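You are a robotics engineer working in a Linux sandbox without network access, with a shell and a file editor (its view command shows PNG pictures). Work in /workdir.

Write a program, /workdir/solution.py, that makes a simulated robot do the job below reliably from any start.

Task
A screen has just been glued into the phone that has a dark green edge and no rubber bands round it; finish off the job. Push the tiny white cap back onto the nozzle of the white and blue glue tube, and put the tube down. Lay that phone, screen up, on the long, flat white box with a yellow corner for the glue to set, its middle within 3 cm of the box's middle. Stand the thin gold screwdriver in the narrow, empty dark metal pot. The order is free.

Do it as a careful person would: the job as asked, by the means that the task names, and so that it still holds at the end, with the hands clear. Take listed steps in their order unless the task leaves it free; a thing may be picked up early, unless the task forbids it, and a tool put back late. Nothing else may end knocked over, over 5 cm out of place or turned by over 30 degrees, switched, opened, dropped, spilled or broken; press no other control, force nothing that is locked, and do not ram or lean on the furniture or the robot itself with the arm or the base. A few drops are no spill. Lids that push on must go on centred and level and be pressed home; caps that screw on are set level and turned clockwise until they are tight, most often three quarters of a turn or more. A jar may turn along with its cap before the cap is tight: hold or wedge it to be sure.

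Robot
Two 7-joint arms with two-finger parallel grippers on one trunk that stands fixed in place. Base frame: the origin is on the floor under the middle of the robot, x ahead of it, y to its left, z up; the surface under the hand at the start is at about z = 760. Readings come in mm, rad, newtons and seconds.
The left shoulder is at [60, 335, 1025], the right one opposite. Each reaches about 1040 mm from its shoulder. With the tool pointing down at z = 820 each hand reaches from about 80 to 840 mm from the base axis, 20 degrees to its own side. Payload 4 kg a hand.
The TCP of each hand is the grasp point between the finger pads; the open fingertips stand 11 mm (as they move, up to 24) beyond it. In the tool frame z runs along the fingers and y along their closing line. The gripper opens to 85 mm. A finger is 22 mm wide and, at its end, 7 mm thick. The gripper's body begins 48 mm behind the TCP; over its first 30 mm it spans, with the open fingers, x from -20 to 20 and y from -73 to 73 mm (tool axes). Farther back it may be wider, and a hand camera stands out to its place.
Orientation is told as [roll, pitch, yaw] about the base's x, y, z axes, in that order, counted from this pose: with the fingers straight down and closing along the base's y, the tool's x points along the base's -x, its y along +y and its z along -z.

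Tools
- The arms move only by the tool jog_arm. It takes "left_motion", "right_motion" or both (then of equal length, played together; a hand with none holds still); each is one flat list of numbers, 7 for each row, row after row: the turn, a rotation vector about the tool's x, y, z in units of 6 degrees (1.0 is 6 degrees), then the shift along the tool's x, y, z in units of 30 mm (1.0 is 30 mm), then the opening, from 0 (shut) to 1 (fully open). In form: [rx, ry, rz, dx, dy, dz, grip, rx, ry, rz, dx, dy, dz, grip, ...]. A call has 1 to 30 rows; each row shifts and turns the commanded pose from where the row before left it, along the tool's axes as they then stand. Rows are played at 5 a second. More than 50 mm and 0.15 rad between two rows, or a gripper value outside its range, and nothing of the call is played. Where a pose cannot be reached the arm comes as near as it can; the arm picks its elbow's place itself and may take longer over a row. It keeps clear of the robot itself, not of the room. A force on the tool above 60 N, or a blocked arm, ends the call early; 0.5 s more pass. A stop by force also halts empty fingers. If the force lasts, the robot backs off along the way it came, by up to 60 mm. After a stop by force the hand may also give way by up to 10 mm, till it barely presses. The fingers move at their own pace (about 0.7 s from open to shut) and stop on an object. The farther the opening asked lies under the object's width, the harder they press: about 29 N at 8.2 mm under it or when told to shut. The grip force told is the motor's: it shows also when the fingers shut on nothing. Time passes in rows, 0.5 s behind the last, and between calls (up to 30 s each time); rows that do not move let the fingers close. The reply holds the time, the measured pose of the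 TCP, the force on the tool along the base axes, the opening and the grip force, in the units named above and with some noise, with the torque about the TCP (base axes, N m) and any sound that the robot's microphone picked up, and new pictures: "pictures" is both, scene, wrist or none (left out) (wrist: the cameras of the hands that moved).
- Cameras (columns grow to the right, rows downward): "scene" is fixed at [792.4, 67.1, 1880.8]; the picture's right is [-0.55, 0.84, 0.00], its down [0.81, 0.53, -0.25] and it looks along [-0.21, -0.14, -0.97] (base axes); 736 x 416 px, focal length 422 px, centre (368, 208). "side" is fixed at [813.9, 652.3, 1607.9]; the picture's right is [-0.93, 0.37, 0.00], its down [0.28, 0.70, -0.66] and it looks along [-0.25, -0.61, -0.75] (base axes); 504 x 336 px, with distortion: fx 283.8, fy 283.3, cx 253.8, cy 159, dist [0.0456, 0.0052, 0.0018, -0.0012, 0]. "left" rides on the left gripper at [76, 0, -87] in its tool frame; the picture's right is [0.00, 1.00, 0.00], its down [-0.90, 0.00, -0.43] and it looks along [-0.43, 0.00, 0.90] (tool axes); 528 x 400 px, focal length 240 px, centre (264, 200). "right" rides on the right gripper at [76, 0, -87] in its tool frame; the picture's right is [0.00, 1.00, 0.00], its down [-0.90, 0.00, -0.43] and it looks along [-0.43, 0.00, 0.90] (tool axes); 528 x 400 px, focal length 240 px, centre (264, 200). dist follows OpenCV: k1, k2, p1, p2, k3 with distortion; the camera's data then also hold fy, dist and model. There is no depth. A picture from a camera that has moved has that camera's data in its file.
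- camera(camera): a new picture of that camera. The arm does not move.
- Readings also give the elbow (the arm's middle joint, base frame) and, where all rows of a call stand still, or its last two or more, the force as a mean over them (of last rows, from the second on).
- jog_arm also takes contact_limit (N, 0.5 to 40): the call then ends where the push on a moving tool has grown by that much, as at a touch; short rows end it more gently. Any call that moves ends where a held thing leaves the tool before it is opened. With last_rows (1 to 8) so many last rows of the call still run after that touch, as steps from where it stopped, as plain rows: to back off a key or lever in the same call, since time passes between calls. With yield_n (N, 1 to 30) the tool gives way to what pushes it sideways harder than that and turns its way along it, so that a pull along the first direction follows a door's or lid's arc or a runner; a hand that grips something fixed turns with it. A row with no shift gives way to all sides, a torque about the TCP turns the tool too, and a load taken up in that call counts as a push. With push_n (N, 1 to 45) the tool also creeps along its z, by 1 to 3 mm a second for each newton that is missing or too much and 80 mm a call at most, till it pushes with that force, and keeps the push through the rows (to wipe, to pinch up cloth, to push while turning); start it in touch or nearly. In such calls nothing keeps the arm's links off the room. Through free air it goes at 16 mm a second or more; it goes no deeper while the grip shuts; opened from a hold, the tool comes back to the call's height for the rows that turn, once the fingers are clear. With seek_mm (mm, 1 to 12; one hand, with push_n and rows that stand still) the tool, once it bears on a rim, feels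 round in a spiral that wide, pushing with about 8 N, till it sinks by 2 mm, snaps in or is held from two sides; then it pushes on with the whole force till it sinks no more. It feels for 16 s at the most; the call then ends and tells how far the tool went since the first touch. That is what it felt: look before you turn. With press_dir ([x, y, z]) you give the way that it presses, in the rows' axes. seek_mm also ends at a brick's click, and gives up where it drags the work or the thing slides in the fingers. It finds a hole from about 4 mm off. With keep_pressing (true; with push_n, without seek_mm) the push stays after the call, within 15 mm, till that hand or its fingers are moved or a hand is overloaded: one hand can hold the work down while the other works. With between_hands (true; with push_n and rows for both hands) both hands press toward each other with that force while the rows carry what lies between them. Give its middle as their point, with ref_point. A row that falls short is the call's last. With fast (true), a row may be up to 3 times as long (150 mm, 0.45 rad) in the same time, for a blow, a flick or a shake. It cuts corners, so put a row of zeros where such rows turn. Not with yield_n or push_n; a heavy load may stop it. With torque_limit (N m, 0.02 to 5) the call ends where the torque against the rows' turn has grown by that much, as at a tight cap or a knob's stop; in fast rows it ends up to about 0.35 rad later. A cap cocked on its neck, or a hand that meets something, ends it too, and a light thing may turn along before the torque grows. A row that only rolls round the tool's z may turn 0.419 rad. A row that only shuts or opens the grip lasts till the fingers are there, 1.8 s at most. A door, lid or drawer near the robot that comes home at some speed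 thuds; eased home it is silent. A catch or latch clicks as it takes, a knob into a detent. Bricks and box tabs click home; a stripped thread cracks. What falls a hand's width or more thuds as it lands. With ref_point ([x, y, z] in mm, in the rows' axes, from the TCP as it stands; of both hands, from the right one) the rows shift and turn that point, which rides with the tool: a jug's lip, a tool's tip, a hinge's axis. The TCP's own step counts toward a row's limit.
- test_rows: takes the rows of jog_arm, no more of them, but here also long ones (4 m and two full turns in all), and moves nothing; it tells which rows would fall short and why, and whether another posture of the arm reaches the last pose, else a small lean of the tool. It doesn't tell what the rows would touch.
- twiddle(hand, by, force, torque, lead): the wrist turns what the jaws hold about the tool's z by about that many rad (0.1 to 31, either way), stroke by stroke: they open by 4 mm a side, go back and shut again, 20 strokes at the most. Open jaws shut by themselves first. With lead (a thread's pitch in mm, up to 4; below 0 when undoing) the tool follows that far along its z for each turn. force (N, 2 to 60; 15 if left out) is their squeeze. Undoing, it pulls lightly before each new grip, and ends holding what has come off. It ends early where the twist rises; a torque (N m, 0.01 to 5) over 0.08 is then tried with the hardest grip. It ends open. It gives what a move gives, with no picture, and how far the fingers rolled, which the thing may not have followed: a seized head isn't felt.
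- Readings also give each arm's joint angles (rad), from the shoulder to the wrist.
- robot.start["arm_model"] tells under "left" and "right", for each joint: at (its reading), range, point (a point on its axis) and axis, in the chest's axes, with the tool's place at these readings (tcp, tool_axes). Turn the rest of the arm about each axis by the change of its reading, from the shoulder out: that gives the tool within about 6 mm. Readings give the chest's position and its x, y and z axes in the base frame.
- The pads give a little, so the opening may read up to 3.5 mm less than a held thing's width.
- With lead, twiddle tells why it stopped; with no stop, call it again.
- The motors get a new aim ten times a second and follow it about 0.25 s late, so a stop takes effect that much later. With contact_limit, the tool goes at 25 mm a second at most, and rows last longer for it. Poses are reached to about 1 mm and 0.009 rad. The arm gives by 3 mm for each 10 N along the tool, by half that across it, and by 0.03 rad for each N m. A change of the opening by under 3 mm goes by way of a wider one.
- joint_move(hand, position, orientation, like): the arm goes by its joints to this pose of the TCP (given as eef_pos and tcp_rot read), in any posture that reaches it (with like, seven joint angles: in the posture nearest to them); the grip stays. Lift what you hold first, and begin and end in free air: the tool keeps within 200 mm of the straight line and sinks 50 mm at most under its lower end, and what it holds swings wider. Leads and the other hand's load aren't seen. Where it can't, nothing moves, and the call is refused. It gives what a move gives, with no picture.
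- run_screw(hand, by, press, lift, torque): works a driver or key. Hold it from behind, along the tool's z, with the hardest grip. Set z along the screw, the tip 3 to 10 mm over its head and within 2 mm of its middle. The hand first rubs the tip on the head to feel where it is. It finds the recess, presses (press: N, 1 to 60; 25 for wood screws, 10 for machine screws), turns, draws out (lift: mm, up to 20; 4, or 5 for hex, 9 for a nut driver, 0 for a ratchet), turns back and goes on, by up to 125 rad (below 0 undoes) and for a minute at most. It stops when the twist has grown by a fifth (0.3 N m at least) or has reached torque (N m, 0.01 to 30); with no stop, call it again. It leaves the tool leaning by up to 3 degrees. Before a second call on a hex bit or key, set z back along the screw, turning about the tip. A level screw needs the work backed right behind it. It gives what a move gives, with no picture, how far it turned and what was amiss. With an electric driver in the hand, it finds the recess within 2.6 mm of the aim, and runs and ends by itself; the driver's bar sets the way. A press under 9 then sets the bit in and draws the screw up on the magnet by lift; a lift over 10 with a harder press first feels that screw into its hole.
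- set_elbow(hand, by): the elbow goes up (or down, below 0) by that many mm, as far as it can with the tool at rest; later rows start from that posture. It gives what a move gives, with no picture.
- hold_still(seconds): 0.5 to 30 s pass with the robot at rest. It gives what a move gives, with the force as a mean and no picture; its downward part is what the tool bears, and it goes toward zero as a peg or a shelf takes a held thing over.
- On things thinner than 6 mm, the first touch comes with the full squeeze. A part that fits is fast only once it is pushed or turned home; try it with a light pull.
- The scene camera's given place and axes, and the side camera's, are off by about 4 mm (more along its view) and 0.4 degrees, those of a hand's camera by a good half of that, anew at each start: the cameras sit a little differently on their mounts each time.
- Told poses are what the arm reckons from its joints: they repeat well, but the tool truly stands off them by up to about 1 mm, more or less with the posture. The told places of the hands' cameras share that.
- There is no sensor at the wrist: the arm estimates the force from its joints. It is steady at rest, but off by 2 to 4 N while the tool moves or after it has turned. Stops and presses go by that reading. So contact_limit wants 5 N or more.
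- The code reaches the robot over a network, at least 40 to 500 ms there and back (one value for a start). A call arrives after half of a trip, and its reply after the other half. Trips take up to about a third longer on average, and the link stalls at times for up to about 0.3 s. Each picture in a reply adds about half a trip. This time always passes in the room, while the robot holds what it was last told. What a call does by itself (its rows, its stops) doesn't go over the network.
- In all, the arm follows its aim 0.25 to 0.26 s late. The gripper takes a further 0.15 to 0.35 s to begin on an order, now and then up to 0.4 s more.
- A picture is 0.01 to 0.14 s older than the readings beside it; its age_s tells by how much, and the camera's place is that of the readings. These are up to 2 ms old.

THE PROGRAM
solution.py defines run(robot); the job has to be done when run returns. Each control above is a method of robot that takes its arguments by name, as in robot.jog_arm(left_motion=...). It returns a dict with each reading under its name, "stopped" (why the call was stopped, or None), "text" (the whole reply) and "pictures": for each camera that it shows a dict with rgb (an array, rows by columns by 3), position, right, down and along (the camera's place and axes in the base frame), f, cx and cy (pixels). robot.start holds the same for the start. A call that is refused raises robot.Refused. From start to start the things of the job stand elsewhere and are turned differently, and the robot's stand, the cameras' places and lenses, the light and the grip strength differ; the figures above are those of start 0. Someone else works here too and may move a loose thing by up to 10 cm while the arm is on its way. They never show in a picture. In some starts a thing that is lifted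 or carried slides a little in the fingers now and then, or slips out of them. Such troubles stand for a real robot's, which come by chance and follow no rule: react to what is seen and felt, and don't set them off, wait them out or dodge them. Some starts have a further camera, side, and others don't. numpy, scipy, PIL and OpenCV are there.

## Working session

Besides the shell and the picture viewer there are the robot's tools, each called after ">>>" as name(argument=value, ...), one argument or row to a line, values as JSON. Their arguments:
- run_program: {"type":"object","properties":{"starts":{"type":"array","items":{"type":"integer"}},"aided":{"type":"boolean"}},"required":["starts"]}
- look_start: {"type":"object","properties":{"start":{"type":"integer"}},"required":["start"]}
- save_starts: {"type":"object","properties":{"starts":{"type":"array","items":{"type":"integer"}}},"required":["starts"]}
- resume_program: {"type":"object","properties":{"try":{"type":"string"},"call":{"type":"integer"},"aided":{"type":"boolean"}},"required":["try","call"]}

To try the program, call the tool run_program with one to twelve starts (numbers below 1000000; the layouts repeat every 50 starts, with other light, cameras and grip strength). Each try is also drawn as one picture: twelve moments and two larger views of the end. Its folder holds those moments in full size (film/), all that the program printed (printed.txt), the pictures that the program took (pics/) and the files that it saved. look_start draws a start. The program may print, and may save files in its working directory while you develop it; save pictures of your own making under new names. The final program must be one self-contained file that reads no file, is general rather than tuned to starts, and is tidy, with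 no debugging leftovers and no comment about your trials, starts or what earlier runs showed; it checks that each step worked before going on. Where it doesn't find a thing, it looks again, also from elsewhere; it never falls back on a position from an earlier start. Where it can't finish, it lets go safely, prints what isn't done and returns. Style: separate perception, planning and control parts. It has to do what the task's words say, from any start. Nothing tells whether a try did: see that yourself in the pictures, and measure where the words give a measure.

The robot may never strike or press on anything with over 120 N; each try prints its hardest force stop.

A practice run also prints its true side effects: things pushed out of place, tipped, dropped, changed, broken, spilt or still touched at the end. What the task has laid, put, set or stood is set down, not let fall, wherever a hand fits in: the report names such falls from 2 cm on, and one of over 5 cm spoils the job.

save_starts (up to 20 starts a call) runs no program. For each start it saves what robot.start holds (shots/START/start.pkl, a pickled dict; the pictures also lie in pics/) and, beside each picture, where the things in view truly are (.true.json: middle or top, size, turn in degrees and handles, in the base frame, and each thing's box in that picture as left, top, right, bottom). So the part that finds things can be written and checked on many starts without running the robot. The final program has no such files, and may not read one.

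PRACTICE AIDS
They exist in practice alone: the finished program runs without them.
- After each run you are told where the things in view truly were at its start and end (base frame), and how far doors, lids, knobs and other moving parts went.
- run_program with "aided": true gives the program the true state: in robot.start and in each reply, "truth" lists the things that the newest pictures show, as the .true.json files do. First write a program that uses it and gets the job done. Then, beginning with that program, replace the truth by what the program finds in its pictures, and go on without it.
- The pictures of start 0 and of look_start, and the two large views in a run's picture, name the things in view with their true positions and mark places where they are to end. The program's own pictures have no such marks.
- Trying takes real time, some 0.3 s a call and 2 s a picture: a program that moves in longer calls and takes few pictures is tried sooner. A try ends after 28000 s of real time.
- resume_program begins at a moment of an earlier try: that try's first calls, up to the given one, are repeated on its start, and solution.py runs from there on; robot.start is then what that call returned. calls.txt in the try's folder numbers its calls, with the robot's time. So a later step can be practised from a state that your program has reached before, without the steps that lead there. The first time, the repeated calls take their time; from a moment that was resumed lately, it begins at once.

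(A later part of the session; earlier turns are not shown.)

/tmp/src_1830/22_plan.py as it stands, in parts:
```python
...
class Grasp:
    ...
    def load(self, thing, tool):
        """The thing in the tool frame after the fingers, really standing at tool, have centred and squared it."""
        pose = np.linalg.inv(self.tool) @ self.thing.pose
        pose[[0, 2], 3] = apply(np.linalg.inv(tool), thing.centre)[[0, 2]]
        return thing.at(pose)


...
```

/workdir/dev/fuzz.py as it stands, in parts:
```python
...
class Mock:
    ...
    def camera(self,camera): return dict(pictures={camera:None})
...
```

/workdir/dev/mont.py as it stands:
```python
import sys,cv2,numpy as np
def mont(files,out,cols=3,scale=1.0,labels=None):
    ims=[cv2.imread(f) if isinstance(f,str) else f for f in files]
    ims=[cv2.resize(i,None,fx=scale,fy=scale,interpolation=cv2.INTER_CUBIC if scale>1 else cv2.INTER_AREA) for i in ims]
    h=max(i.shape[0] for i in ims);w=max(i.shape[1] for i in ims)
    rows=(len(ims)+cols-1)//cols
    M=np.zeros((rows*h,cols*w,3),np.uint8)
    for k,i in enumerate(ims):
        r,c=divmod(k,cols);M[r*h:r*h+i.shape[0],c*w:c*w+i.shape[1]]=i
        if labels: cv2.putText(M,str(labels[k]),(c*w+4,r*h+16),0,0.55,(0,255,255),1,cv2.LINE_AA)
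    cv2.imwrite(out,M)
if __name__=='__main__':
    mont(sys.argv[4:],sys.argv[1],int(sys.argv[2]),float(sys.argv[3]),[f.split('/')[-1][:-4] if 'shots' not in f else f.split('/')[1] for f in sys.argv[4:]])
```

```bash
cd /workdir; cat dev/endcheck.py; python3 dev/endcheck.py '044*'; ls runs/044_start91 runs/044_start91/pics runs/044_start91/film
```

```text
"""endcheck.py RUNGLOB: top-down strips of the bench from each try's last survey pictures"""
import sys,glob,json,cv2,numpy as np
sys.path.insert(0,'/workdir/dev')
from mont import mont
ims=[];N=[]
for r in sorted(glob.glob('/workdir/runs/'+sys.argv[1]),key=lambda r:int(r.split('start')[-1])):
    js=sorted(glob.glob(r+'/pics/*.json'),key=lambda f:int(f.split('/')[-1].split('_')[0]))[-6:]
    cams=[(json.load(open(j)),cv2.imread(j[:-4]+'png')) for j in js]
    x0=np.mean([c['position'][0] for c,_ in cams])-40
    xs,ys=np.meshgrid(np.arange(x0+290,x0-15,-1.),np.arange(590,-570,-1.),indexing='ij')
    P=np.dstack([xs,ys,np.full(xs.shape,772.)]); out=np.zeros((*xs.shape,3),np.uint8); best=np.full(xs.shape,1e9)
    for c,im in cams:
        d=P-c['position']; z=d@c['along']; u=d@c['right']/z*c['f']+c['cx']-.5; v=d@c['down']/z*c['f']+c['cy']-.5
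        cost=np.abs(ys-c['position'][1])+1e4*((v>225)|(v<0)|(u<0)|(u>527))
        w=cv2.remap(im,np.float32(u),np.float32(v),cv2.INTER_CUBIC); m=cost<best; out[m]=w[m]; best=np.minimum(best,cost)
    ims.append(out); N.append(r.split('/')[-1])
mont(ims,'/tmp/a.png',2,float(sys.argv[2]) if len(sys.argv)>2 else 0.75,N)
runs/044_start91:
calls.txt
film
film.png
pics
printed.txt
solution.py

runs/044_start91/film:
00_0s.png
01_33s.png
02_101s.png
03_147s.png
04_274s.png
05_392s.png
06_639s.png
07_892s.png
08_1108s.png
09_1302s.png
10_1601s.png
11_1780s.png

runs/044_start91/pics:
000_left.json
000_left.png
000_right.json
000_right.png
000_scene.json
000_scene.png
000_side.json
000_side.png
005_scene.json
005_scene.png
007_left.json
007_left.png
010_left.json
010_left.png
012_left.json
012_left.png
017_right.json
017_right.png
020_right.json
020_right.png
022_right.json
022_right.png
028_left.json
028_left.png
030_left.json
030_left.png
039_right.json
039_right.png
042_right.json
042_right.png
052_right.json
052_right.png
053_left.json
053_left.png
072_left.json
072_left.png
074_left.json
074_left.png
077_left.json
077_left.png
082_right.json
082_right.png
084_right.json
084_right.png
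086_right.json
086_right.png
092_left.json
092_left.png
094_left.json
094_left.png
096_left.json
096_left.png
100_right.json
100_right.png
102_right.json
102_right.png
104_right.json
104_right.png
108_left.json
108_left.png
110_left.json
110_left.png
112_left.json
112_left.png
117_right.json
117_right.png
119_right.json
119_right.png
121_right.json
121_right.png
127_left.json
127_left.png
129_left.json
129_left.png
131_left.json
131_left.png
134_right.json
134_right.png
136_right.json
136_right.png
139_right.json
139_right.png
143_left.json
143_left.png
145_left.json
145_left.png
147_left.json
147_left.png
151_right.json
151_right.png
154_right.json
154_right.png
156_right.json
156_right.png
161_left.json
161_left.png
163_left.json
163_left.png
165_left.json
165_left.png
168_right.json
168_right.png
170_right.json
170_right.png
172_right.json
172_right.png
176_left.json
176_left.png
179_left.json
179_left.png
181_left.json
181_left.png
186_right.json
186_right.png
188_right.json
188_right.png
190_right.json
190_right.png
195_left.json
195_left.png
197_left.json
197_left.png
199_left.json
199_left.png
203_right.json
203_right.png
205_right.json
205_right.png
207_right.json
207_right.png
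210_left.json
210_left.png
213_left.json
213_left.png
215_left.json
215_left.png
219_right.json
219_right.png
221_right.json
221_right.png
223_right.json
223_right.png
228_right.json
228_right.png
231_right.json
231_right.png
238_right.json
238_right.png
240_right.json
240_right.png
243_right.json
243_right.png
247_right.json
247_right.png
254_left.json
254_left.png
256_left.json
256_left.png
260_left.json
260_left.png
262_left.json
262_left.png
264_left.json
264_left.png
267_right.json
267_right.png
269_right.json
269_right.png
271_right.json
271_right.png
274_left.json
274_left.png
277_left.json
277_left.png
279_left.json
279_left.png
283_right.json
283_right.png
285_right.json
285_right.png
287_right.json
287_right.png
292_left.json
292_left.png
294_left.json
294_left.png
296_left.json
296_left.png
299_right.json
299_right.png
301_right.json
301_right.png
303_right.json
303_right.png
307_left.json
307_left.png
309_left.json
309_left.png
314_left.json
314_left.png
320_left.json
320_left.png
322_left.json
322_left.png
324_left.json
324_left.png
329_right.json
329_right.png
331_right.json
331_right.png
333_right.json
333_right.png
337_left.json
337_left.png
339_left.json
339_left.png
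341_left.json
341_left.png
344_right.json
344_right.png
346_right.json
346_right.png
349_right.json
349_right.png
352_left.json
352_left.png
354_left.json
354_left.png
356_left.json
356_left.png
360_right.json
360_right.png
363_right.json
363_right.png
365_right.json
365_right.png
369_left.json
369_left.png
371_left.json
371_left.png
373_left.json
373_left.png
377_right.json
377_right.png
379_right.json
379_right.png
381_right.json
381_right.png
384_left.json
384_left.png
386_left.json
386_left.png
388_left.json
388_left.png
392_right.json
392_right.png
394_right.json
394_right.png
396_right.json
396_right.png
401_left.json
401_left.png
403_left.json
403_left.png
405_left.json
405_left.png
408_right.json
408_right.png
410_right.json
410_right.png
412_right.json
412_right.png
416_left.json
416_left.png
418_left.json
418_left.png
420_left.json
420_left.png
424_right.json
424_right.png
426_right.json
426_right.png
428_right.json
428_right.png
433_left.json
433_left.png
435_left.json
435_left.png
437_left.json
437_left.png
440_right.json
440_right.png
442_right.json
442_right.png
444_right.json
444_right.png
447_left.json
447_left.png
449_left.json
449_left.png
451_left.json
451_left.png
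455_right.json
455_right.png
457_right.json
457_right.png
459_right.json
459_right.png
464_left.json
464_left.png
466_left.json
466_left.png
468_left.json
468_left.png
471_right.json
471_right.png
473_right.json
473_right.png
475_right.json
475_right.png
478_left.json
478_left.png
480_left.json
480_left.png
483_left.json
483_left.png
487_right.json
487_right.png
489_right.json
489_right.png
491_right.json
491_right.png
495_left.json
495_left.png
497_left.json
497_left.png
499_left.json
499_left.png
503_right.json
503_right.png
505_right.json
505_right.png
507_right.json
507_right.png
510_left.json
510_left.png
512_left.json
512_left.png
514_left.json
514_left.png
518_right.json
518_right.png
520_right.json
520_right.png
522_right.json
522_right.png
526_left.json
526_left.png
529_left.json
529_left.png
531_left.json
531_left.png
534_right.json
534_right.png
536_right.json
536_right.png
538_right.json
538_right.png
541_left.json
541_left.png
543_left.json
543_left.png
545_left.json
545_left.png
549_right.json
549_right.png
551_right.json
551_right.png
553_right.json
553_right.png
558_left.json
558_left.png
560_left.json
560_left.png
562_left.json
562_left.png
565_right.json
565_right.png
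567_right.json
567_right.png
569_right.json
569_right.png
572_left.json
572_left.png
574_left.json
574_left.png
576_left.json
576_left.png
580_right.json
580_right.png
582_right.json
582_right.png
584_right.json
584_right.png
589_left.json
589_left.png
591_left.json
591_left.png
593_left.json
593_left.png
596_right.json
596_right.png
598_right.json
598_right.png
600_right.json
600_right.png
603_left.json
603_left.png
605_left.json
605_left.png
607_left.json
607_left.png
612_right.json
612_right.png
614_right.json
614_right.png
616_right.json
616_right.png
620_left.json
620_left.png
622_left.json
622_left.png
624_left.json
624_left.png
627_right.json
627_right.png
629_right.json
629_right.png
631_right.json
631_right.png
634_left.json
634_left.png
636_left.json
636_left.png
638_left.json
638_left.png
643_right.json
643_right.png
645_right.json
645_right.png
647_right.json
647_right.png
651_left.json
651_left.png
653_left.json
653_left.png
655_left.json
655_left.png
658_right.json
658_right.png
660_right.json
660_right.png
662_right.json
662_right.png
665_left.json
665_left.png
667_left.json
667_left.png
669_left.json
669_left.png
674_right.json
674_right.png
676_right.json
676_right.png
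678_right.json
678_right.png
682_left.json
682_left.png
684_left.json
684_left.png
686_left.json
686_left.png
689_right.json
689_right.png
691_right.json
691_right.png
693_right.json
693_right.png
696_left.json
696_left.png
698_left.json
698_left.png
700_left.json
700_left.png
704_right.json
704_right.png
706_right.json
706_right.png
709_right.json
709_right.png
713_left.json
713_left.png
715_left.json
715_left.png
717_left.json
717_left.png
720_right.json
720_right.png
722_right.json
722_right.png
724_right.json
724_right.png
727_left.json
727_left.png
729_left.json
729_left.png
731_left.json
731_left.png
735_right.json
735_right.png
737_right.json
737_right.png
739_right.json
739_right.png
```

View /tmp/a.png

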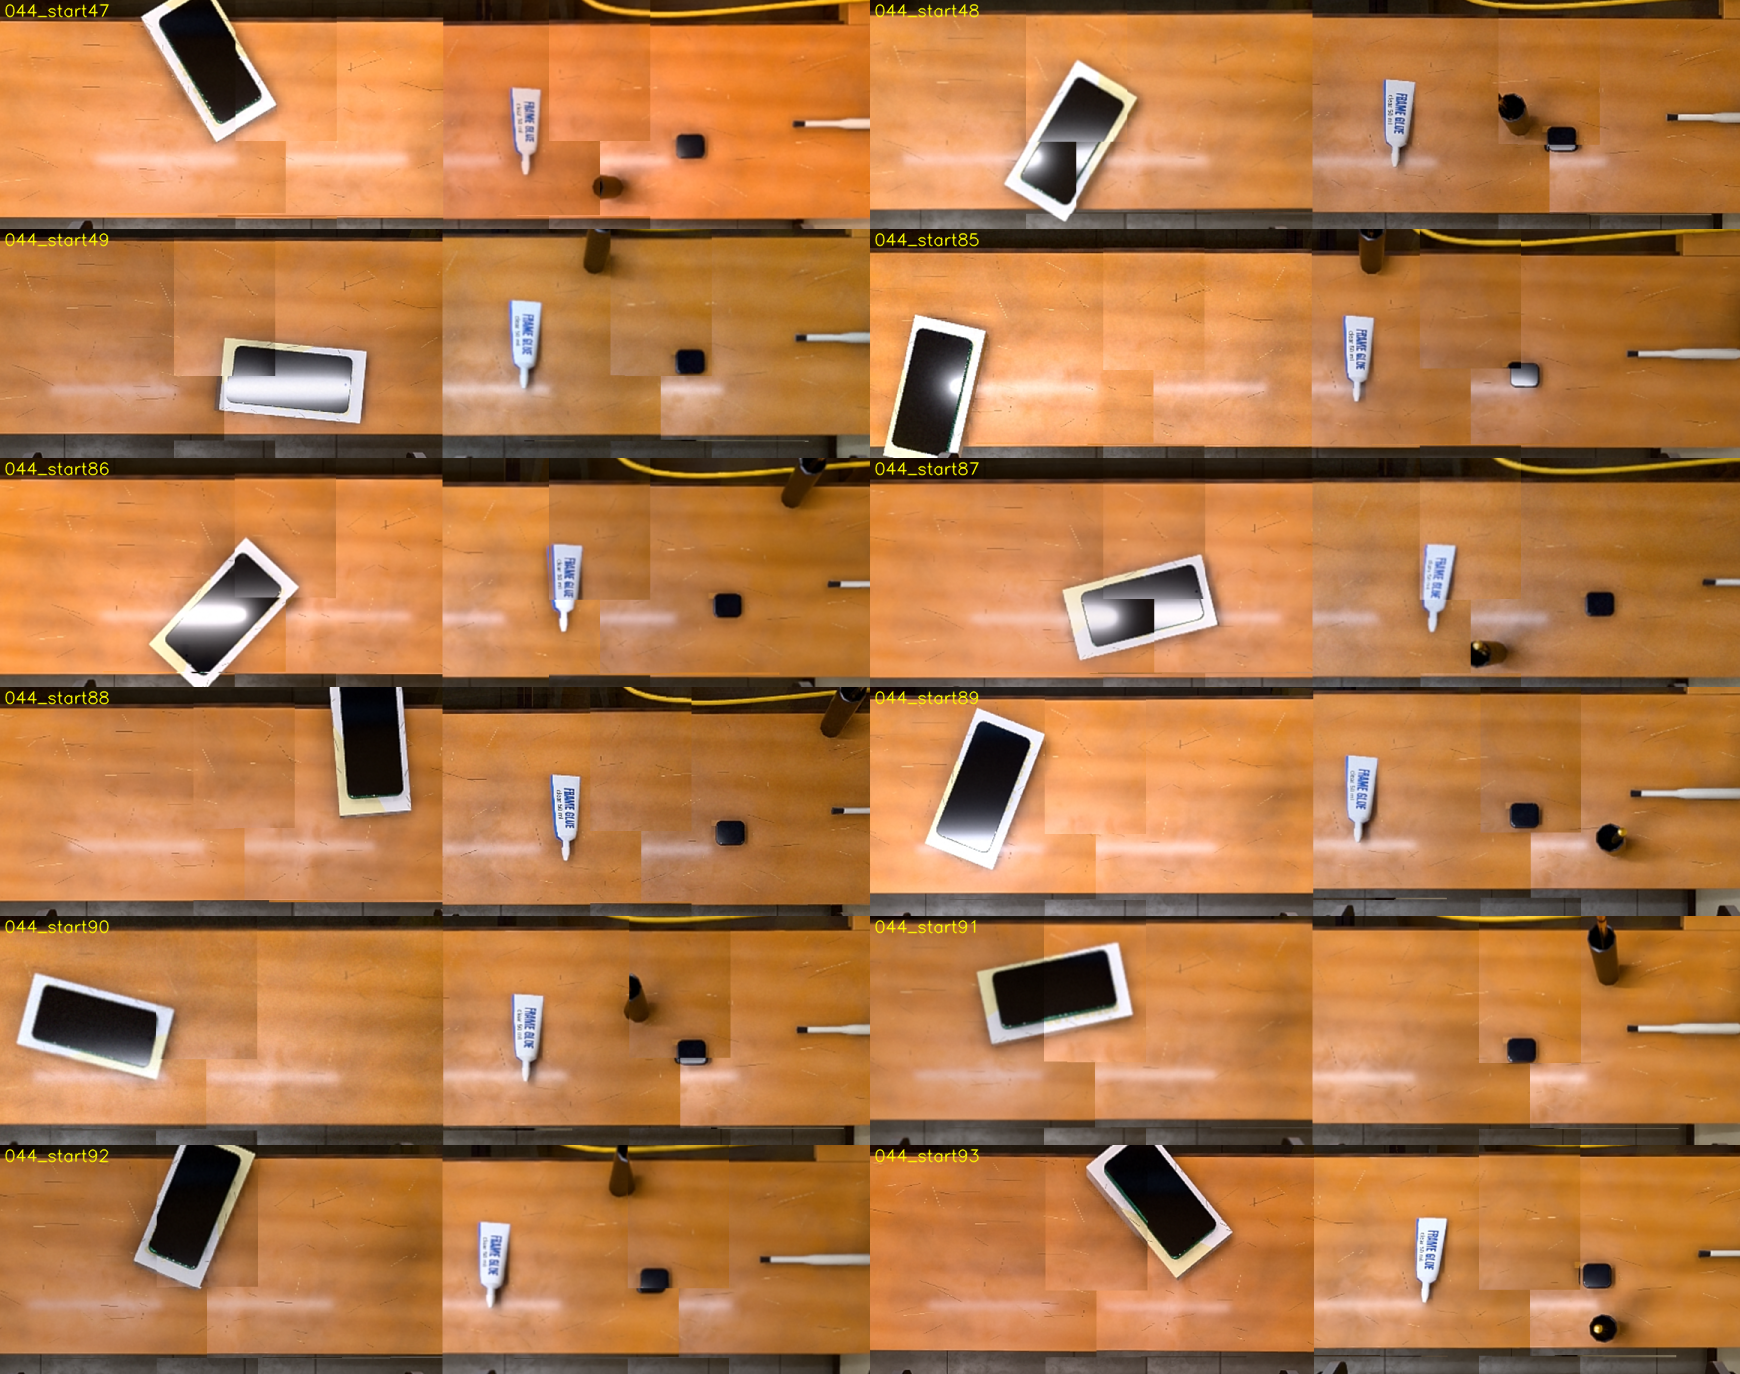

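View /workdir/runs/044_start91/film.png

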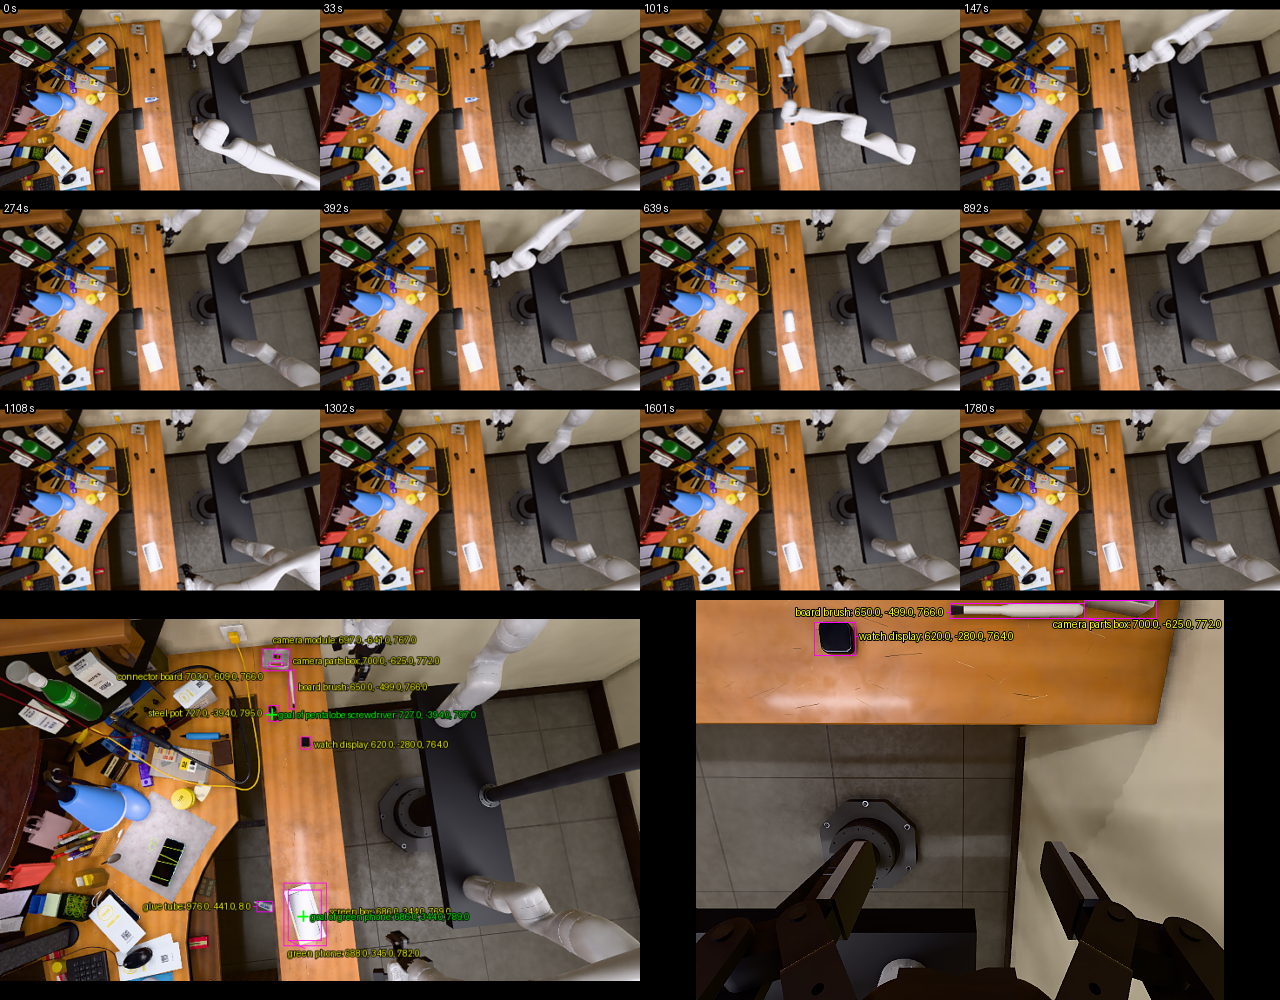

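```bash
cd /workdir; cat src/40_job*
```

```text
# ======================================================================================================
# The job
# ======================================================================================================

class Worker:
    """Looks, travels, picks and puts, and keeps the knowledge of the bench up to date while it does."""

    # Where a hand's camera is taken to look over the bench: y on its own side, and the tool's lean in degrees.
    VIEWPOINTS = ((130, 25.5), (265, 42), (400, 25.5))
    # Each new survey is made from somewhere else.
    SURVEY_SHIFTS = ((0, 0, 0), (-10, 50, -10), (5, -55, 10), (-15, 25, -30))

    def __init__(self, robot):
        self.rig = Rig(robot)
        self.hands = self.rig.hands
        self.bench = Bench()
        self.planner = Planner(self.rig.kinematics, self.bench)
        self.eyes = Eyes(self.bench)
        self.survey_shifts = itertools.cycle(self.SURVEY_SHIFTS)
        self.origins = {}

    def survey(self):
        """Looks over the whole bench, and again from elsewhere while something is missing."""
        if any(hand.load for hand in self.hands.values()):
            raise Trouble("a hand is not free")
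        if not self.bench.near_edge:
            self.eyes.find_near_edge([View(self.rig.picture("scene"))])
        shots = {side: [] for side in SIDES}
        for shift in itertools.islice(self.survey_shifts, 3):
            for side, hand in self.hands.items():
                for y, lean in self.VIEWPOINTS:
                    rotation = leaning(0, np.radians(lean))
                    camera = np.add(shift, [self.bench.near_edge + 40, y, BENCH_Z + 345]) * [1, OUTWARD[side], 1]
                    self.travel(hand, frame(camera - rotation @ CAMERA_MOUNT, rotation))
                    shots[side].append((self.rig.picture(side), hand.pose))
                self.park(hand)
            self.eyes.survey(shots)
            if not self.bench.missing:
                return

    def look(self, hand):
        return self.eyes.view(hand.side, self.rig.picture(hand.side), hand.pose, hand.gap)

    def locate(self, name, hand):
        """The thing as the hand's camera now sees it."""
        thing = self.eyes.find_again(self.bench[name], self.look(hand))
        if thing is None:
            raise Trouble(f"the {name} is not where it was")
        self.bench.things[name] = thing
        return thing

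    def inspect(self, name):
        """Takes a close look at a thing that is too small for a survey to tell which way round it lies."""
        if viewpoint := self.planner.viewpoint(self.bench[name]):
            hand = self.hand_for(viewpoint[0], FULL_GAP)
            self.travel(hand, viewpoint[1])
            self.locate(name, hand)

    def regard_load(self, hand, destination=None, other_views=()):
        """Finds out how the held thing now sits in the fingers, and that its destination has not been moved.

        Returns the view of what lies beyond it.
        """
        view = self.look(hand)
        hand.held = find_held(hand.held, hand.pose, [view, *other_views])
        rest = view.without([hand.held])
        if destination and not self.eyes.is_still_there(self.bench[destination], rest):
            raise Trouble(f"the {destination} is not where it was")
        return rest

    def travel(self, hand, target, ignore=()):
        load = hand.load.points() if hand.load else None
        gap = hand.gap if hand.load else max(hand.gap, hand.opening)
        other = next(other for other in self.hands.values() if other is not hand)
        busy = [] if other.is_at(self.planner.parking(other.side), 30) else hand_boxes(other.pose, other.gap)
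        planner = self.planner.among(busy + ([other.held] if other.load else []))
        for _ in range(2):
            path = planner.route(hand.side, hand.aim, hand.joints, target, gap, load, ignore)
            if path is None:
                raise Trouble(f"the {hand.side} hand has no clear way")
            if hand.follow(path):
                return
            if self.rig.readings["stopped"]:
                break
            hand.follow([self.planner.overhead(hand.side, hand.aim)])
            hand.change_posture(self.planner.overhead(hand.side, target))
        raise Trouble(f"the {hand.side} arm was held up")

    def park(self, hand):
        target = self.planner.parking(hand.side)
        if not hand.is_at(target, 10):
            self.travel(hand, target)
        if hand.opening < FULL_GAP:
            hand.set_opening(FULL_GAP)
        if abs(hand.joints[2]) > 0.6:
            hand.change_posture(target)

    def hand_for(self, side, opening):
        """The hand of this side, with the other one out of its way unless that is holding something."""
        for other in self.hands.values():
            if other.side != side and not other.load:
                self.park(other)
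        self.hands[side].opening = opening
        return self.hands[side]

    def pick(self, grasp):
        name = grasp.thing.name
        hand = self.hand_for(grasp.side, GRIPS[name].opening)
        self.travel(hand, shifted(grasp.tool, Z * HOVER))
        for height in (25, None):
            thing = self.locate(name, hand)
            if thing.axis @ grasp.thing.axis < 0.85:
                raise Trouble(f"the {name} does not lie as it seemed to")
            if height:
                hand.move(shifted(grasp.tool_for(thing.pose), Z * height))
        hand.take(thing, grasp)
        self.origins[name] = self.bench.things.pop(name)
        hand.move(shifted(hand.aim, Z * 35), step=12)
        return hand

    def put(self, hand, pose, ignore=()):
        self.travel(hand, shifted(hand.grasp.tool_for(pose), Z * 28), ignore)
        self.lower(hand, pose)

    def lower(self, hand, pose, within=18):
        """Feels down until the held thing rests in this pose, lets go of it and rises."""
        thing, tool = hand.held.at(pose), hand.grasp.tool_for(pose)
        hand.feel(shifted(tool, -Z * 1.5), limit=7)
        if not hand.is_at(tool, within):
            self.bench.clutter.append(replace(thing, name="obstacle"))
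            raise Trouble(f"something is in the way of the {thing.name}")
        hand.release()
        self.bench.things[thing.name] = thing
        hand.move(shifted(hand.aim, Z * HOVER))

    def grasp_for(self, name, plan):
        """What plan(thing) finds, once the thing has been moved or drawn to where it finds something."""
        planner = self.planner
        for _ in range(6):
            if name == "cap" and not self.bench[name].upright:
                self.inspect(name)
            thing = self.bench[name]
            if grasp := plan(thing):
                return grasp
            relocation = planner.relocation(thing, plan)
            if not relocation and (push := planner.push(thing, plan if name == "phone" else planner.middle_grasps)):
                self.draw_near(push)
            elif relocation := relocation or planner.unblocking(thing):
                self.put(self.pick(relocation[0]), relocation[1].pose)
            else:
                break
        raise Trouble(f"the {name} is out of reach")

    def draw_near(self, push):
        name, hand = push.outcome.name, self.hand_for(push.side, 0)
        self.travel(hand, shifted(push.start, Z * 25))
        self.locate(name, hand)
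        hand.feel(push.start)
        if not hand.is_at(push.start, 4):
            raise Trouble(f"the fingers did not get down behind the {name}")
        hand.feel(shifted(push.start, push.way), limit=20)
        hand.move(shifted(hand.aim, -unit(push.way) * 4))
        hand.move(shifted(hand.aim, Z * HOVER))
        self.park(hand)
        self.survey()

    def recover(self, trouble):
        """Sets down whatever is held, away from where something has fallen, and parks both hands.

        A free hand makes room first, unless it is stuck. As a last resort, things are set down right where they are.
        """
        for attempt in range(6):
            if isinstance(trouble, Slip):
                self.bench.clutter.append(Thing("fallen", frame([*trouble.thing.centre[:2], BENCH_Z]), (180, 180, 24)))
            try:
                for hand in self.hands.values() if attempt else ():
                    hand.follow([self.planner.within_reach(hand.side, shifted(hand.aim, Z * 20))])
                for hand in sorted(reversed(self.hands.values()), key=lambda hand: bool(hand.load) == (attempt < 2)):
                    if hand.load and attempt < 4:
                        self.put(hand, self.planner.anywhere(hand.grasp, self.origins[hand.load.name]))
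                    elif hand.load:
                        height = hand.held.corners()[:, 2].min() - BENCH_Z
                        self.lower(hand, shifted(hand.held.pose, -Z * height), within=np.inf)
                    self.park(hand)
                return
            except Trouble as next_trouble:
                trouble = next_trouble


class Job(Worker):
    """The steps of the job, each with the test that tells whether it is done."""

    TRIES = 12
    # How the cap is tried until it goes on: how far aside, the way that the camera shows least well, and how hard.
    CAP_PUSHES = ((0, 14), (0, 17), (3, 16), (-3, 16))

    def __init__(self, robot):
        super().__init__(robot)
        self.tube_home, self.face_down_at_home = None, False

    def cap_tube(self):
        planner, left, right = self.planner, self.hands["left"], self.hands["right"]
        tube_grasp = self.grasp_for("tube", planner.tube_grasp)
        cap_grasp, tube_pose, cap_pose = self.grasp_for("cap", lambda cap: planner.capping(cap, tube_grasp))
        self.pick(tube_grasp)
        self.travel(left, left.grasp.tool_for(tube_pose))
        self.pick(cap_grasp)
        self.travel(right, right.grasp.tool_for(cap_pose @ frame([-STANDOFF, 0, 0])))
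        self.join(left, right)
        self.bench.capped = True
        self.park(right)
        self.put(left, planner.anywhere(left.grasp, self.tube_home))

    def join(self, left, right):
        """Pushes the cap onto the nozzle, lets go of it once it has snapped on, and draws the right hand back."""
        rest, standoff = left.aim, right.aim
        try:
            for offset, force in self.CAP_PUSHES:
                view = self.regard_load(right)
                self.regard_load(left, other_views=[view])
                tube = sight_nozzle(left.held, view)
                start = self.planner.cap_tool(tube, right.grasp, 18, offset)
                right.move(start, step=12)
                right.set_opening(0)
                self.rig.sounds.clear()
                right.feel(shifted(start, -tube.axis * 54), limit=force, step=2.2)
                if "snap" not in self.rig.sounds:
                    right.follow([shifted(right.aim, tube.axis * 2)])
                if "snap" in self.rig.sounds and "pop" not in self.rig.sounds:
                    right.release()
                    return
                right.move(shifted(start, tube.axis * 26), step=12)
                left.move(rest)
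            raise Trouble("the cap would not snap onto the nozzle")
        finally:
            right.follow([standoff], step=12)

    def stand_driver(self):
        hand = self.pick(self.grasp_for("driver", self.planner.driver_grasp))
        cost, pose = self.planner.into_pot(hand.grasp)
        if cost == np.inf:
            raise Trouble("the pot is out of reach")
        self.travel(hand, shifted(hand.grasp.tool_for(pose), Z * 95))
        for destination in (None, "pot"):
            self.regard_load(hand, destination)
            tool = hand.grasp.tool_for(pose)
            hand.move(shifted(tool, Z * 80))
        hand.feel(shifted(tool, -Z * 4), limit=6)
        if not hand.is_at(tool, 15):
            raise Trouble("the screwdriver did not go down into the pot")
        self.regard_load(hand, "pot")
        hand.release()
        hand.move(shifted(hand.aim, Z * 25 - hand.aim[:3, 2] * 35), step=12)
        self.bench.potted = driver_is_in(self.bench["pot"], [self.look(hand)])
        hand.move(shifted(hand.aim, Z * 40))

    def lay_phone(self):
        hand = self.pick(self.grasp_for("phone", self.planner.phone_grasp))
        cost, pose = self.planner.onto_box(hand.grasp)
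        if cost == np.inf:
            raise Trouble("the box is out of reach")
        self.travel(hand, shifted(hand.grasp.tool_for(pose), Z * 28), ["box"])
        self.regard_load(hand, "box")
        self.lower(hand, pose)

    def return_tube(self):
        hand = self.pick(self.grasp_for("tube", lambda tube: self.planner.homeward_grasp(tube, self.tube_home)))
        self.put(hand, self.planner.anywhere(hand.grasp, self.tube_home))

    def turn_tube_over(self):
        """Passes the tube from one hand to the other, which takes it from its other face and lays it down."""
        give, pose, take = self.grasp_for("tube", lambda tube: self.planner.turnover(tube, self.tube_home))
        giver = self.pick(give)
        self.travel(giver, giver.grasp.tool_for(pose))
        taker = self.hand_for(take.side, GRIPS["tube"].opening)
        self.travel(taker, drawn_back(take.tool_for(turned_over(pose)), HOVER))
        try:
            self.regard_load(giver, other_views=[self.look(taker)])
            tube = giver.held.at(turned_over(giver.held.pose))
            taker.move(drawn_back(take.tool_for(tube.pose), 35))
            taker.take(tube, take)
            giver.release()
        finally:
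            free = giver if taker.load else taker
            free.follow([drawn_back(free.aim, HOVER)], step=12)
        self.bench.tube_face_down = self.face_down_at_home
        self.park(giver)
        self.put(taker, self.planner.anywhere(taker.grasp, self.tube_home))

    def tube_is_right_way_up(self):
        return self.bench.tube_face_down == self.face_down_at_home

    def phone_is_on_box(self):
        phone, box = (self.bench.things.get(name) for name in ("phone", "box"))
        return bool(phone and box) and np.linalg.norm(phone.centre - box.centre - Z * 13) < 22

    def tube_is_home(self):
        tube, home = self.bench.things.get("tube"), self.tube_home
        return not (tube and home) or (np.linalg.norm(tube.centre - home.centre) < 38 and tube.axis @ home.axis > 0.93)

    def run(self):
        steps = {"the cap is not on the tube": (lambda: self.bench.capped, self.cap_tube),
                 "the tube lies on its other face": (self.tube_is_right_way_up, self.turn_tube_over),
                 "the tube is not back in its place": (self.tube_is_home, self.return_tube),
                 "the screwdriver is not in the pot": (lambda: self.bench.potted, self.stand_driver),
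                 "the phone is not on the box": (self.phone_is_on_box, self.lay_phone)}
        tries = dict.fromkeys(steps, 0)
        for hand in self.hands.values():
            if not hand.change_posture(self.planner.parking(hand.side)):
                self.park(hand)
        for _ in range(self.TRIES * len(steps)):
            try:
                self.survey()
                if not self.tube_home:
                    self.tube_home, self.face_down_at_home = self.bench.things.get("tube"), self.bench.tube_face_down
                pending = [fault for fault, (done, _) in steps.items() if not done() and tries[fault] < self.TRIES]
                if not pending:
                    break
                for fault in sorted(pending, key=lambda fault: tries[fault] // 3):
                    done, step = steps[fault]
                    if not done():
                        tries[fault] += 1
                        step()
                for hand in self.hands.values():
                    self.park(hand)
            except Trouble as trouble:
                print(f"Trying again: {trouble}.")
                self.recover(trouble)
        faults = [fault for fault, (done, _) in steps.items() if not done()]
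        print("Not done: " + "; ".join(faults) + "." if faults else "The job is done.")


def run(robot):
    Job(robot).run()
```

```bash
cd /workdir; python3 - <<'E'
import sys,cv2,json
sys.path.insert(0,'dev')
from mont import mont
r='runs/044_start91/'
fs=['pics/028_left','pics/030_left','pics/039_right','pics/042_right','pics/052_right','pics/053_left','pics/072_left','pics/074_left']
ims=[cv2.imread(r+f+'.png') for f in fs]
mont(ims,'/tmp/a.png',4,0.85,fs)
for f in fs:
    j=json.load(open(r+f+'.json')); print(f,j['position'],j.get('along'))
a=[cv2.imread(r+'film/'+f)[:, 250:600] for f in ('02_101s.png','03_147s.png')]
mont(a,'/tmp/b.png',2,2,['101','147'])
E
cat src/30_control*
```

```text
pics/028_left [721.9, -60.6, 938.2] [-0.3484, 0.0049, -0.9373]
pics/030_left [722.5, -59.0, 901.1] [-0.3497, -0.0033, -0.9368]
pics/039_right [705.9, -147.7, 934.1] [-0.4244, 0.0072, -0.9055]
pics/042_right [704.6, -150.7, 896.7] [-0.4314, 0.0086, -0.9021]
pics/052_right [672.0, -173.3, 921.4] [-0.1105, 0.7649, -0.6346]
pics/053_left [655.3, 103.1, 893.0] [0.0016, -0.49, -0.8717]
pics/072_left [549.5, 181.0, 1094.5] [0.001, 0.0, -1.0]
pics/074_left [550.2, 315.6, 1094.8] [0.2819, -0.0011, -0.9595]
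# ======================================================================================================
# Control
# ======================================================================================================

class Hand:
    """One arm with its gripper. It keeps track of the commanded pose, from which the robot counts its rows."""

    def __init__(self, rig, side):
        self.rig, self.side = rig, side
        self.aim = self.pose
        self.opening = FULL_GAP
        self.load = None

    def reading(self, name):
        return self.rig.readings[f"{self.side}_{name}"]

    @property
    def pose(self):
        rotation = Rotation.from_euler("xyz", self.reading("tcp_rot")).as_matrix() @ TOOL_DOWN
        return frame(self.reading("eef_pos"), rotation)

    @property
    def gap(self):
        return self.reading("finger_gap")

    @property
    def joints(self):
        return np.array(self.reading("joint angles"))

    @property
    def held(self):
        """The thing in the fingers, in the base frame."""
        return self.load.at(self.pose @ self.load.pose)

    @held.setter
    def held(self, thing):
        self.load = thing.at(np.linalg.inv(self.pose) @ thing.pose)

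    @property
    def grasp(self):
        return Grasp(self.side, self.pose, self.held, 0.0)

    def is_at(self, pose, within):
        distance, angle = pose_gap(self.pose, pose)
        return distance < within and angle < within / 100

    def play(self, poses, **options):
        """Plays one run of rows. Returns whether it went on to its end."""
        rows = []
        for before, after in zip([self.aim] + poses, poses):
            step = np.linalg.inv(before) @ after
            rows += [*turn_vector(step[:3, :3]) / np.radians(6), *step[:3, 3] / 30, self.opening / FULL_GAP]
        reply = self.rig.call("jog_arm", pictures="none", **{f"{self.side}_motion": np.array(rows).tolist()}, **options)
        if not reply["stopped"] and not self.is_at(poses[-1], 2.5):
            self.rig.call("hold_still", seconds=0.5)
        ended = not reply["stopped"] and ("contact_limit" in options or self.is_at(poses[-1], 8))
        self.aim = poses[-1] if ended else self.pose
        self.rig.check_loads()
        return ended

    def follow(self, path, step=40.0):
        """Follows a path through free air, where any standing error shows how the commanded pose really lies."""
        for run in timed([self.aim] + path, step):
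            ended = self.play(run)
            self.tuck_elbow()
            if not ended:
                return False
        self.aim = between(self.aim, self.pose, 0.3 if self.is_at(self.aim, 1.5) else 0.8)
        return True

    def tuck_elbow(self):
        """Raises the elbow if it has swung out and down, where it could meet the wall."""
        _, y, z = self.reading("elbow")
        if OUTWARD[self.side] * y > 490 and z < 1300 and abs(self.joints[2]) > 0.8:
            self.rig.call("set_elbow", hand=self.side, by=150)
            self.rig.check_loads()

    def move(self, target, step=25.0):
        for _ in range(2):
            if not self.follow([target], step):
                raise Trouble(f"the {self.side} arm was held up")
            if self.is_at(target, 1.5):
                return

    def feel(self, target, limit=8.0, step=8.0):
        """Moves slowly until the target is reached or something is touched. Returns whether it touched."""
        return not all(self.play(run, contact_limit=limit) for run in timed([self.aim, target], step))

    def set_opening(self, gap):
        self.opening = gap
        self.play([self.aim] * 3)

    def take(self, thing, grasp):
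        """Feels its way to a thing that is right before the open fingers, and closes them on it."""
        tool, grip = grasp.tool_for(thing.pose), GRIPS[thing.name]
        self.feel(tool)
        if not self.is_at(tool, 5):
            raise Trouble(f"the fingers did not get round the {thing.name}")
        self.set_opening(grip.squeeze)
        if not grip.least < self.gap < grip.most:
            self.set_opening(grip.opening)
            raise Trouble(f"the fingers did not close on the {thing.name}")
        self.load = grasp.load(thing, self.pose)

    def release(self):
        opening, self.load = GRIPS[self.load.name].opening, None
        self.set_opening(opening)

    def change_posture(self, target):
        """Goes to a pose by the joints, ending with the elbow up. Returns whether there was a way."""
        angles = Rotation.from_matrix(target[:3, :3] @ TOOL_DOWN).as_euler("xyz")
        joints = self.rig.kinematics[self.side].solve(target)[0][0]
        try:
            self.rig.call("joint_move", hand=self.side, position=target[:3, 3].tolist(),
                          orientation=angles.tolist(), like=joints.tolist())
        except Trouble:
            return False
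        self.aim = self.pose
        self.rig.check_loads()
        return True


class Rig:
    """The link to the robot, with its latest readings."""

    def __init__(self, robot):
        self.robot, self.readings, self.sounds = robot, dict(robot.start), []
        chest = frame(robot.start["chest position"], np.array(robot.start["chest axes"]).T)
        self.kinematics = {side: Kinematics(robot.start["arm_model"][side], chest) for side in SIDES}
        self.hands = {side: Hand(self, side) for side in SIDES}

    def call(self, control, **arguments):
        try:
            reply = getattr(self.robot, control)(**arguments)
        except self.robot.Refused as refusal:
            raise Trouble(f"{control} was refused ({refusal})") from refusal
        self.readings.update(reply)
        self.sounds += re.findall(r"\w+", str(reply.get("heard", "")))
        if reply.get("stopped"):
            for hand in self.hands.values():
                hand.aim = hand.pose
        return reply

    def check_loads(self):
        for hand in self.hands.values():
            if hand.load and hand.gap < GRIPS[hand.load.name].least:
                thing, hand.load = hand.held, None
                raise Slip(thing)

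    def picture(self, camera):
        return self.call("camera", camera=camera)["pictures"][camera]
```

View /tmp/a.png

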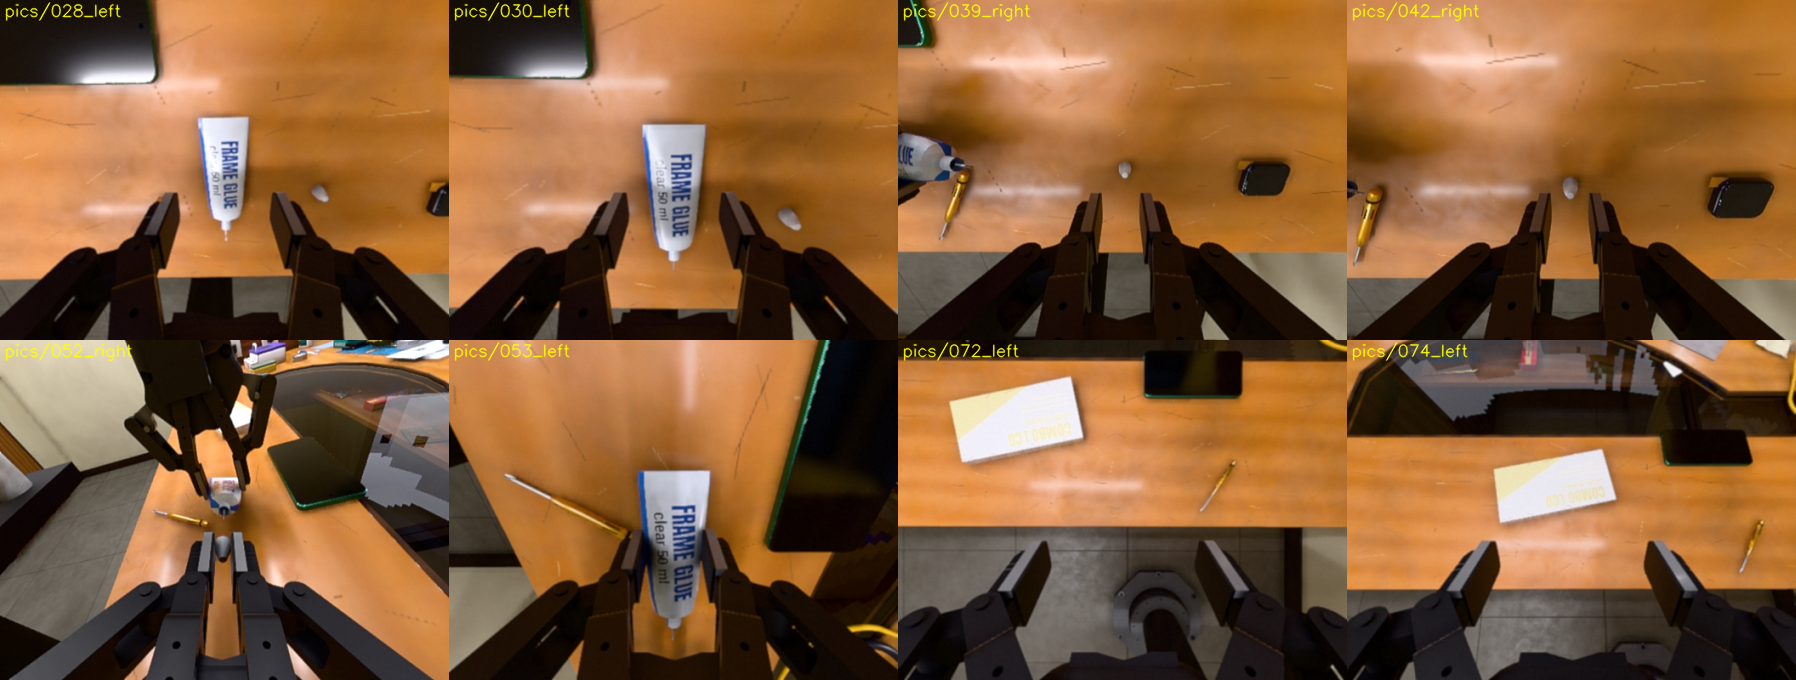

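View /tmp/b.png

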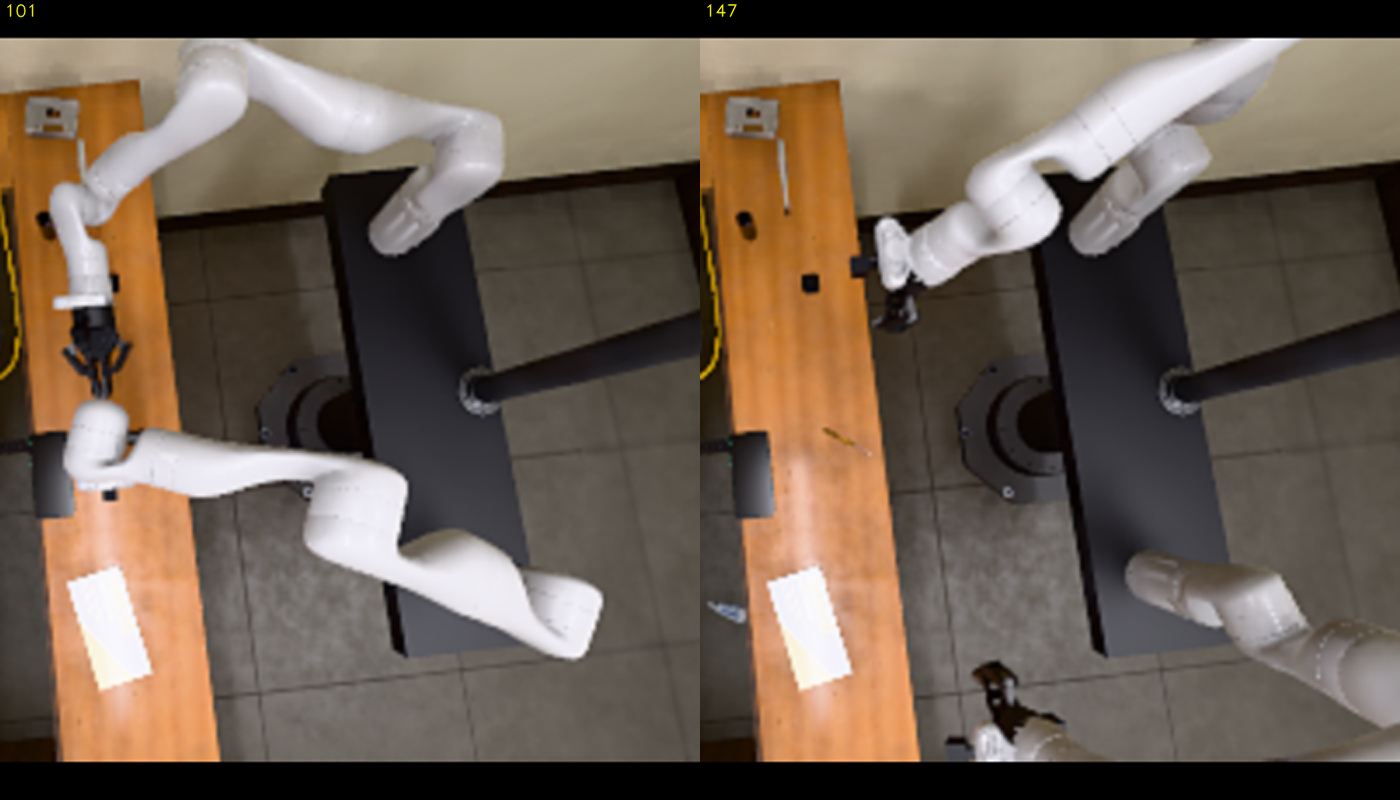

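```bash
cd /workdir; cat > dev/probe.py <<'E'
def run(robot):
    s = robot.start
    for k in ("time_s", "stopped", "heard", "left_eef_pos", "left_tcp_rot", "left_finger_gap", "left_grip_force", "left_wrist_force", "right_eef_pos", "right_tcp_rot", "right_finger_gap", "right_wrist_force"):
        print(k, s.get(k))
    for c in ("side", "left", "right"):
        robot.camera(camera=c)
E
cp dev/probe.py solution.py
```

```text
(no output)
```

>>> resume_program(
  try="044_start91",
  call=44,
)

```text
start 91: the program ran to its end; ended at 107 s after 3 calls; force stops 0; side effects: glue tube was pushed out of place; glue tube is still touched; glue tube/cap is still touched; picture: runs/045_start91/film.png
truly, at the start (base frame, mm): glue tube middle [650.0, -61.0, 768.0], turned -90.0 degrees; green phone middle [764.0, 68.0, 764.0], turned -90.0 degrees; screen box middle [686.0, 344.0, 769.0], turned 102.0 degrees; pentalobe screwdriver middle [586.0, 26.0, 764.0], turned -34.0 degrees; steel pot middle [727.0, -394.0, 795.0], turned 43.0 degrees; watch display middle [620.0, -280.0, 764.0], turned -90.0 degrees; glue cap middle [630.0, -150.0, 769.0], turned -90.0 degrees
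truly, at the end (base frame, mm): glue tube middle [662.0, 30.0, 787.0], turned -24.0 degrees; green phone middle [764.0, 68.0, 764.0], turned -90.0 degrees; screen box middle [686.0, 344.0, 769.0], turned 102.0 degrees; pentalobe screwdriver middle [586.0, 26.0, 764.0], turned -34.0 degrees; steel pot middle [727.0, -394.0, 795.0], turned 43.0 degrees; glue cap middle [658.0, -28.0, 800.0], turned -6.0 degrees; watch display middle [620.0, -280.0, 764.0], turned -90.0 degrees; phone pouch middle [937.0, -270.0, 767.0], turned -87.0 degrees; used tissue middle [1026.0, -135.0, 766.0], its own corners [[1027.0, -92.0, 765.0], [987.0, -153.0, 760.0], [1034.0, -173.0, 773.0], [1062.0, -123.0, 777.0]], 93% lying open; solder sucker plunger middle [918.0, -334.0, 772.0], slid to -0.0 (shut 0.0, open 24.0); soldering iron cord middle [966.0, -316.0, 794.0]; charging port board middle [1024.0, -224.0, 766.0], turned -14.0 degrees; flux tin lid middle [1085.0, -112.0, 776.0], turned -90.0 degrees; chip card middle [1055.0, -229.0, 801.0], turned -20.0 degrees; flux tin lid middle [1089.0, -106.0, 793.0], turned -90.0 degrees
truly, parts that move: solder sucker plunger slides from 0 (shut) to 24 (open) mm: -0 at the start, -0 to -0 on the way, -0 at the end
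time_s 106.5
stopped stopped in row 24 (right hand): the force on the tool changed by as much as was asked; the commanded pose now lies on the row's line, as far along as the tool got
heard snap
left_eef_pos [658.1, 31.2, 817.9]
left_tcp_rot [0.012, -0.054, -1.562]
left_finger_gap 17.6
left_grip_force 43.7
left_wrist_force [-0.2, 0.9, 4.2]
right_eef_pos [657.8, -45.7, 806.0]
right_tcp_rot [-0.693, 1.175, -2.321]
right_finger_gap 10.8
right_wrist_force [-0.8, -1.4, -1.0]
```

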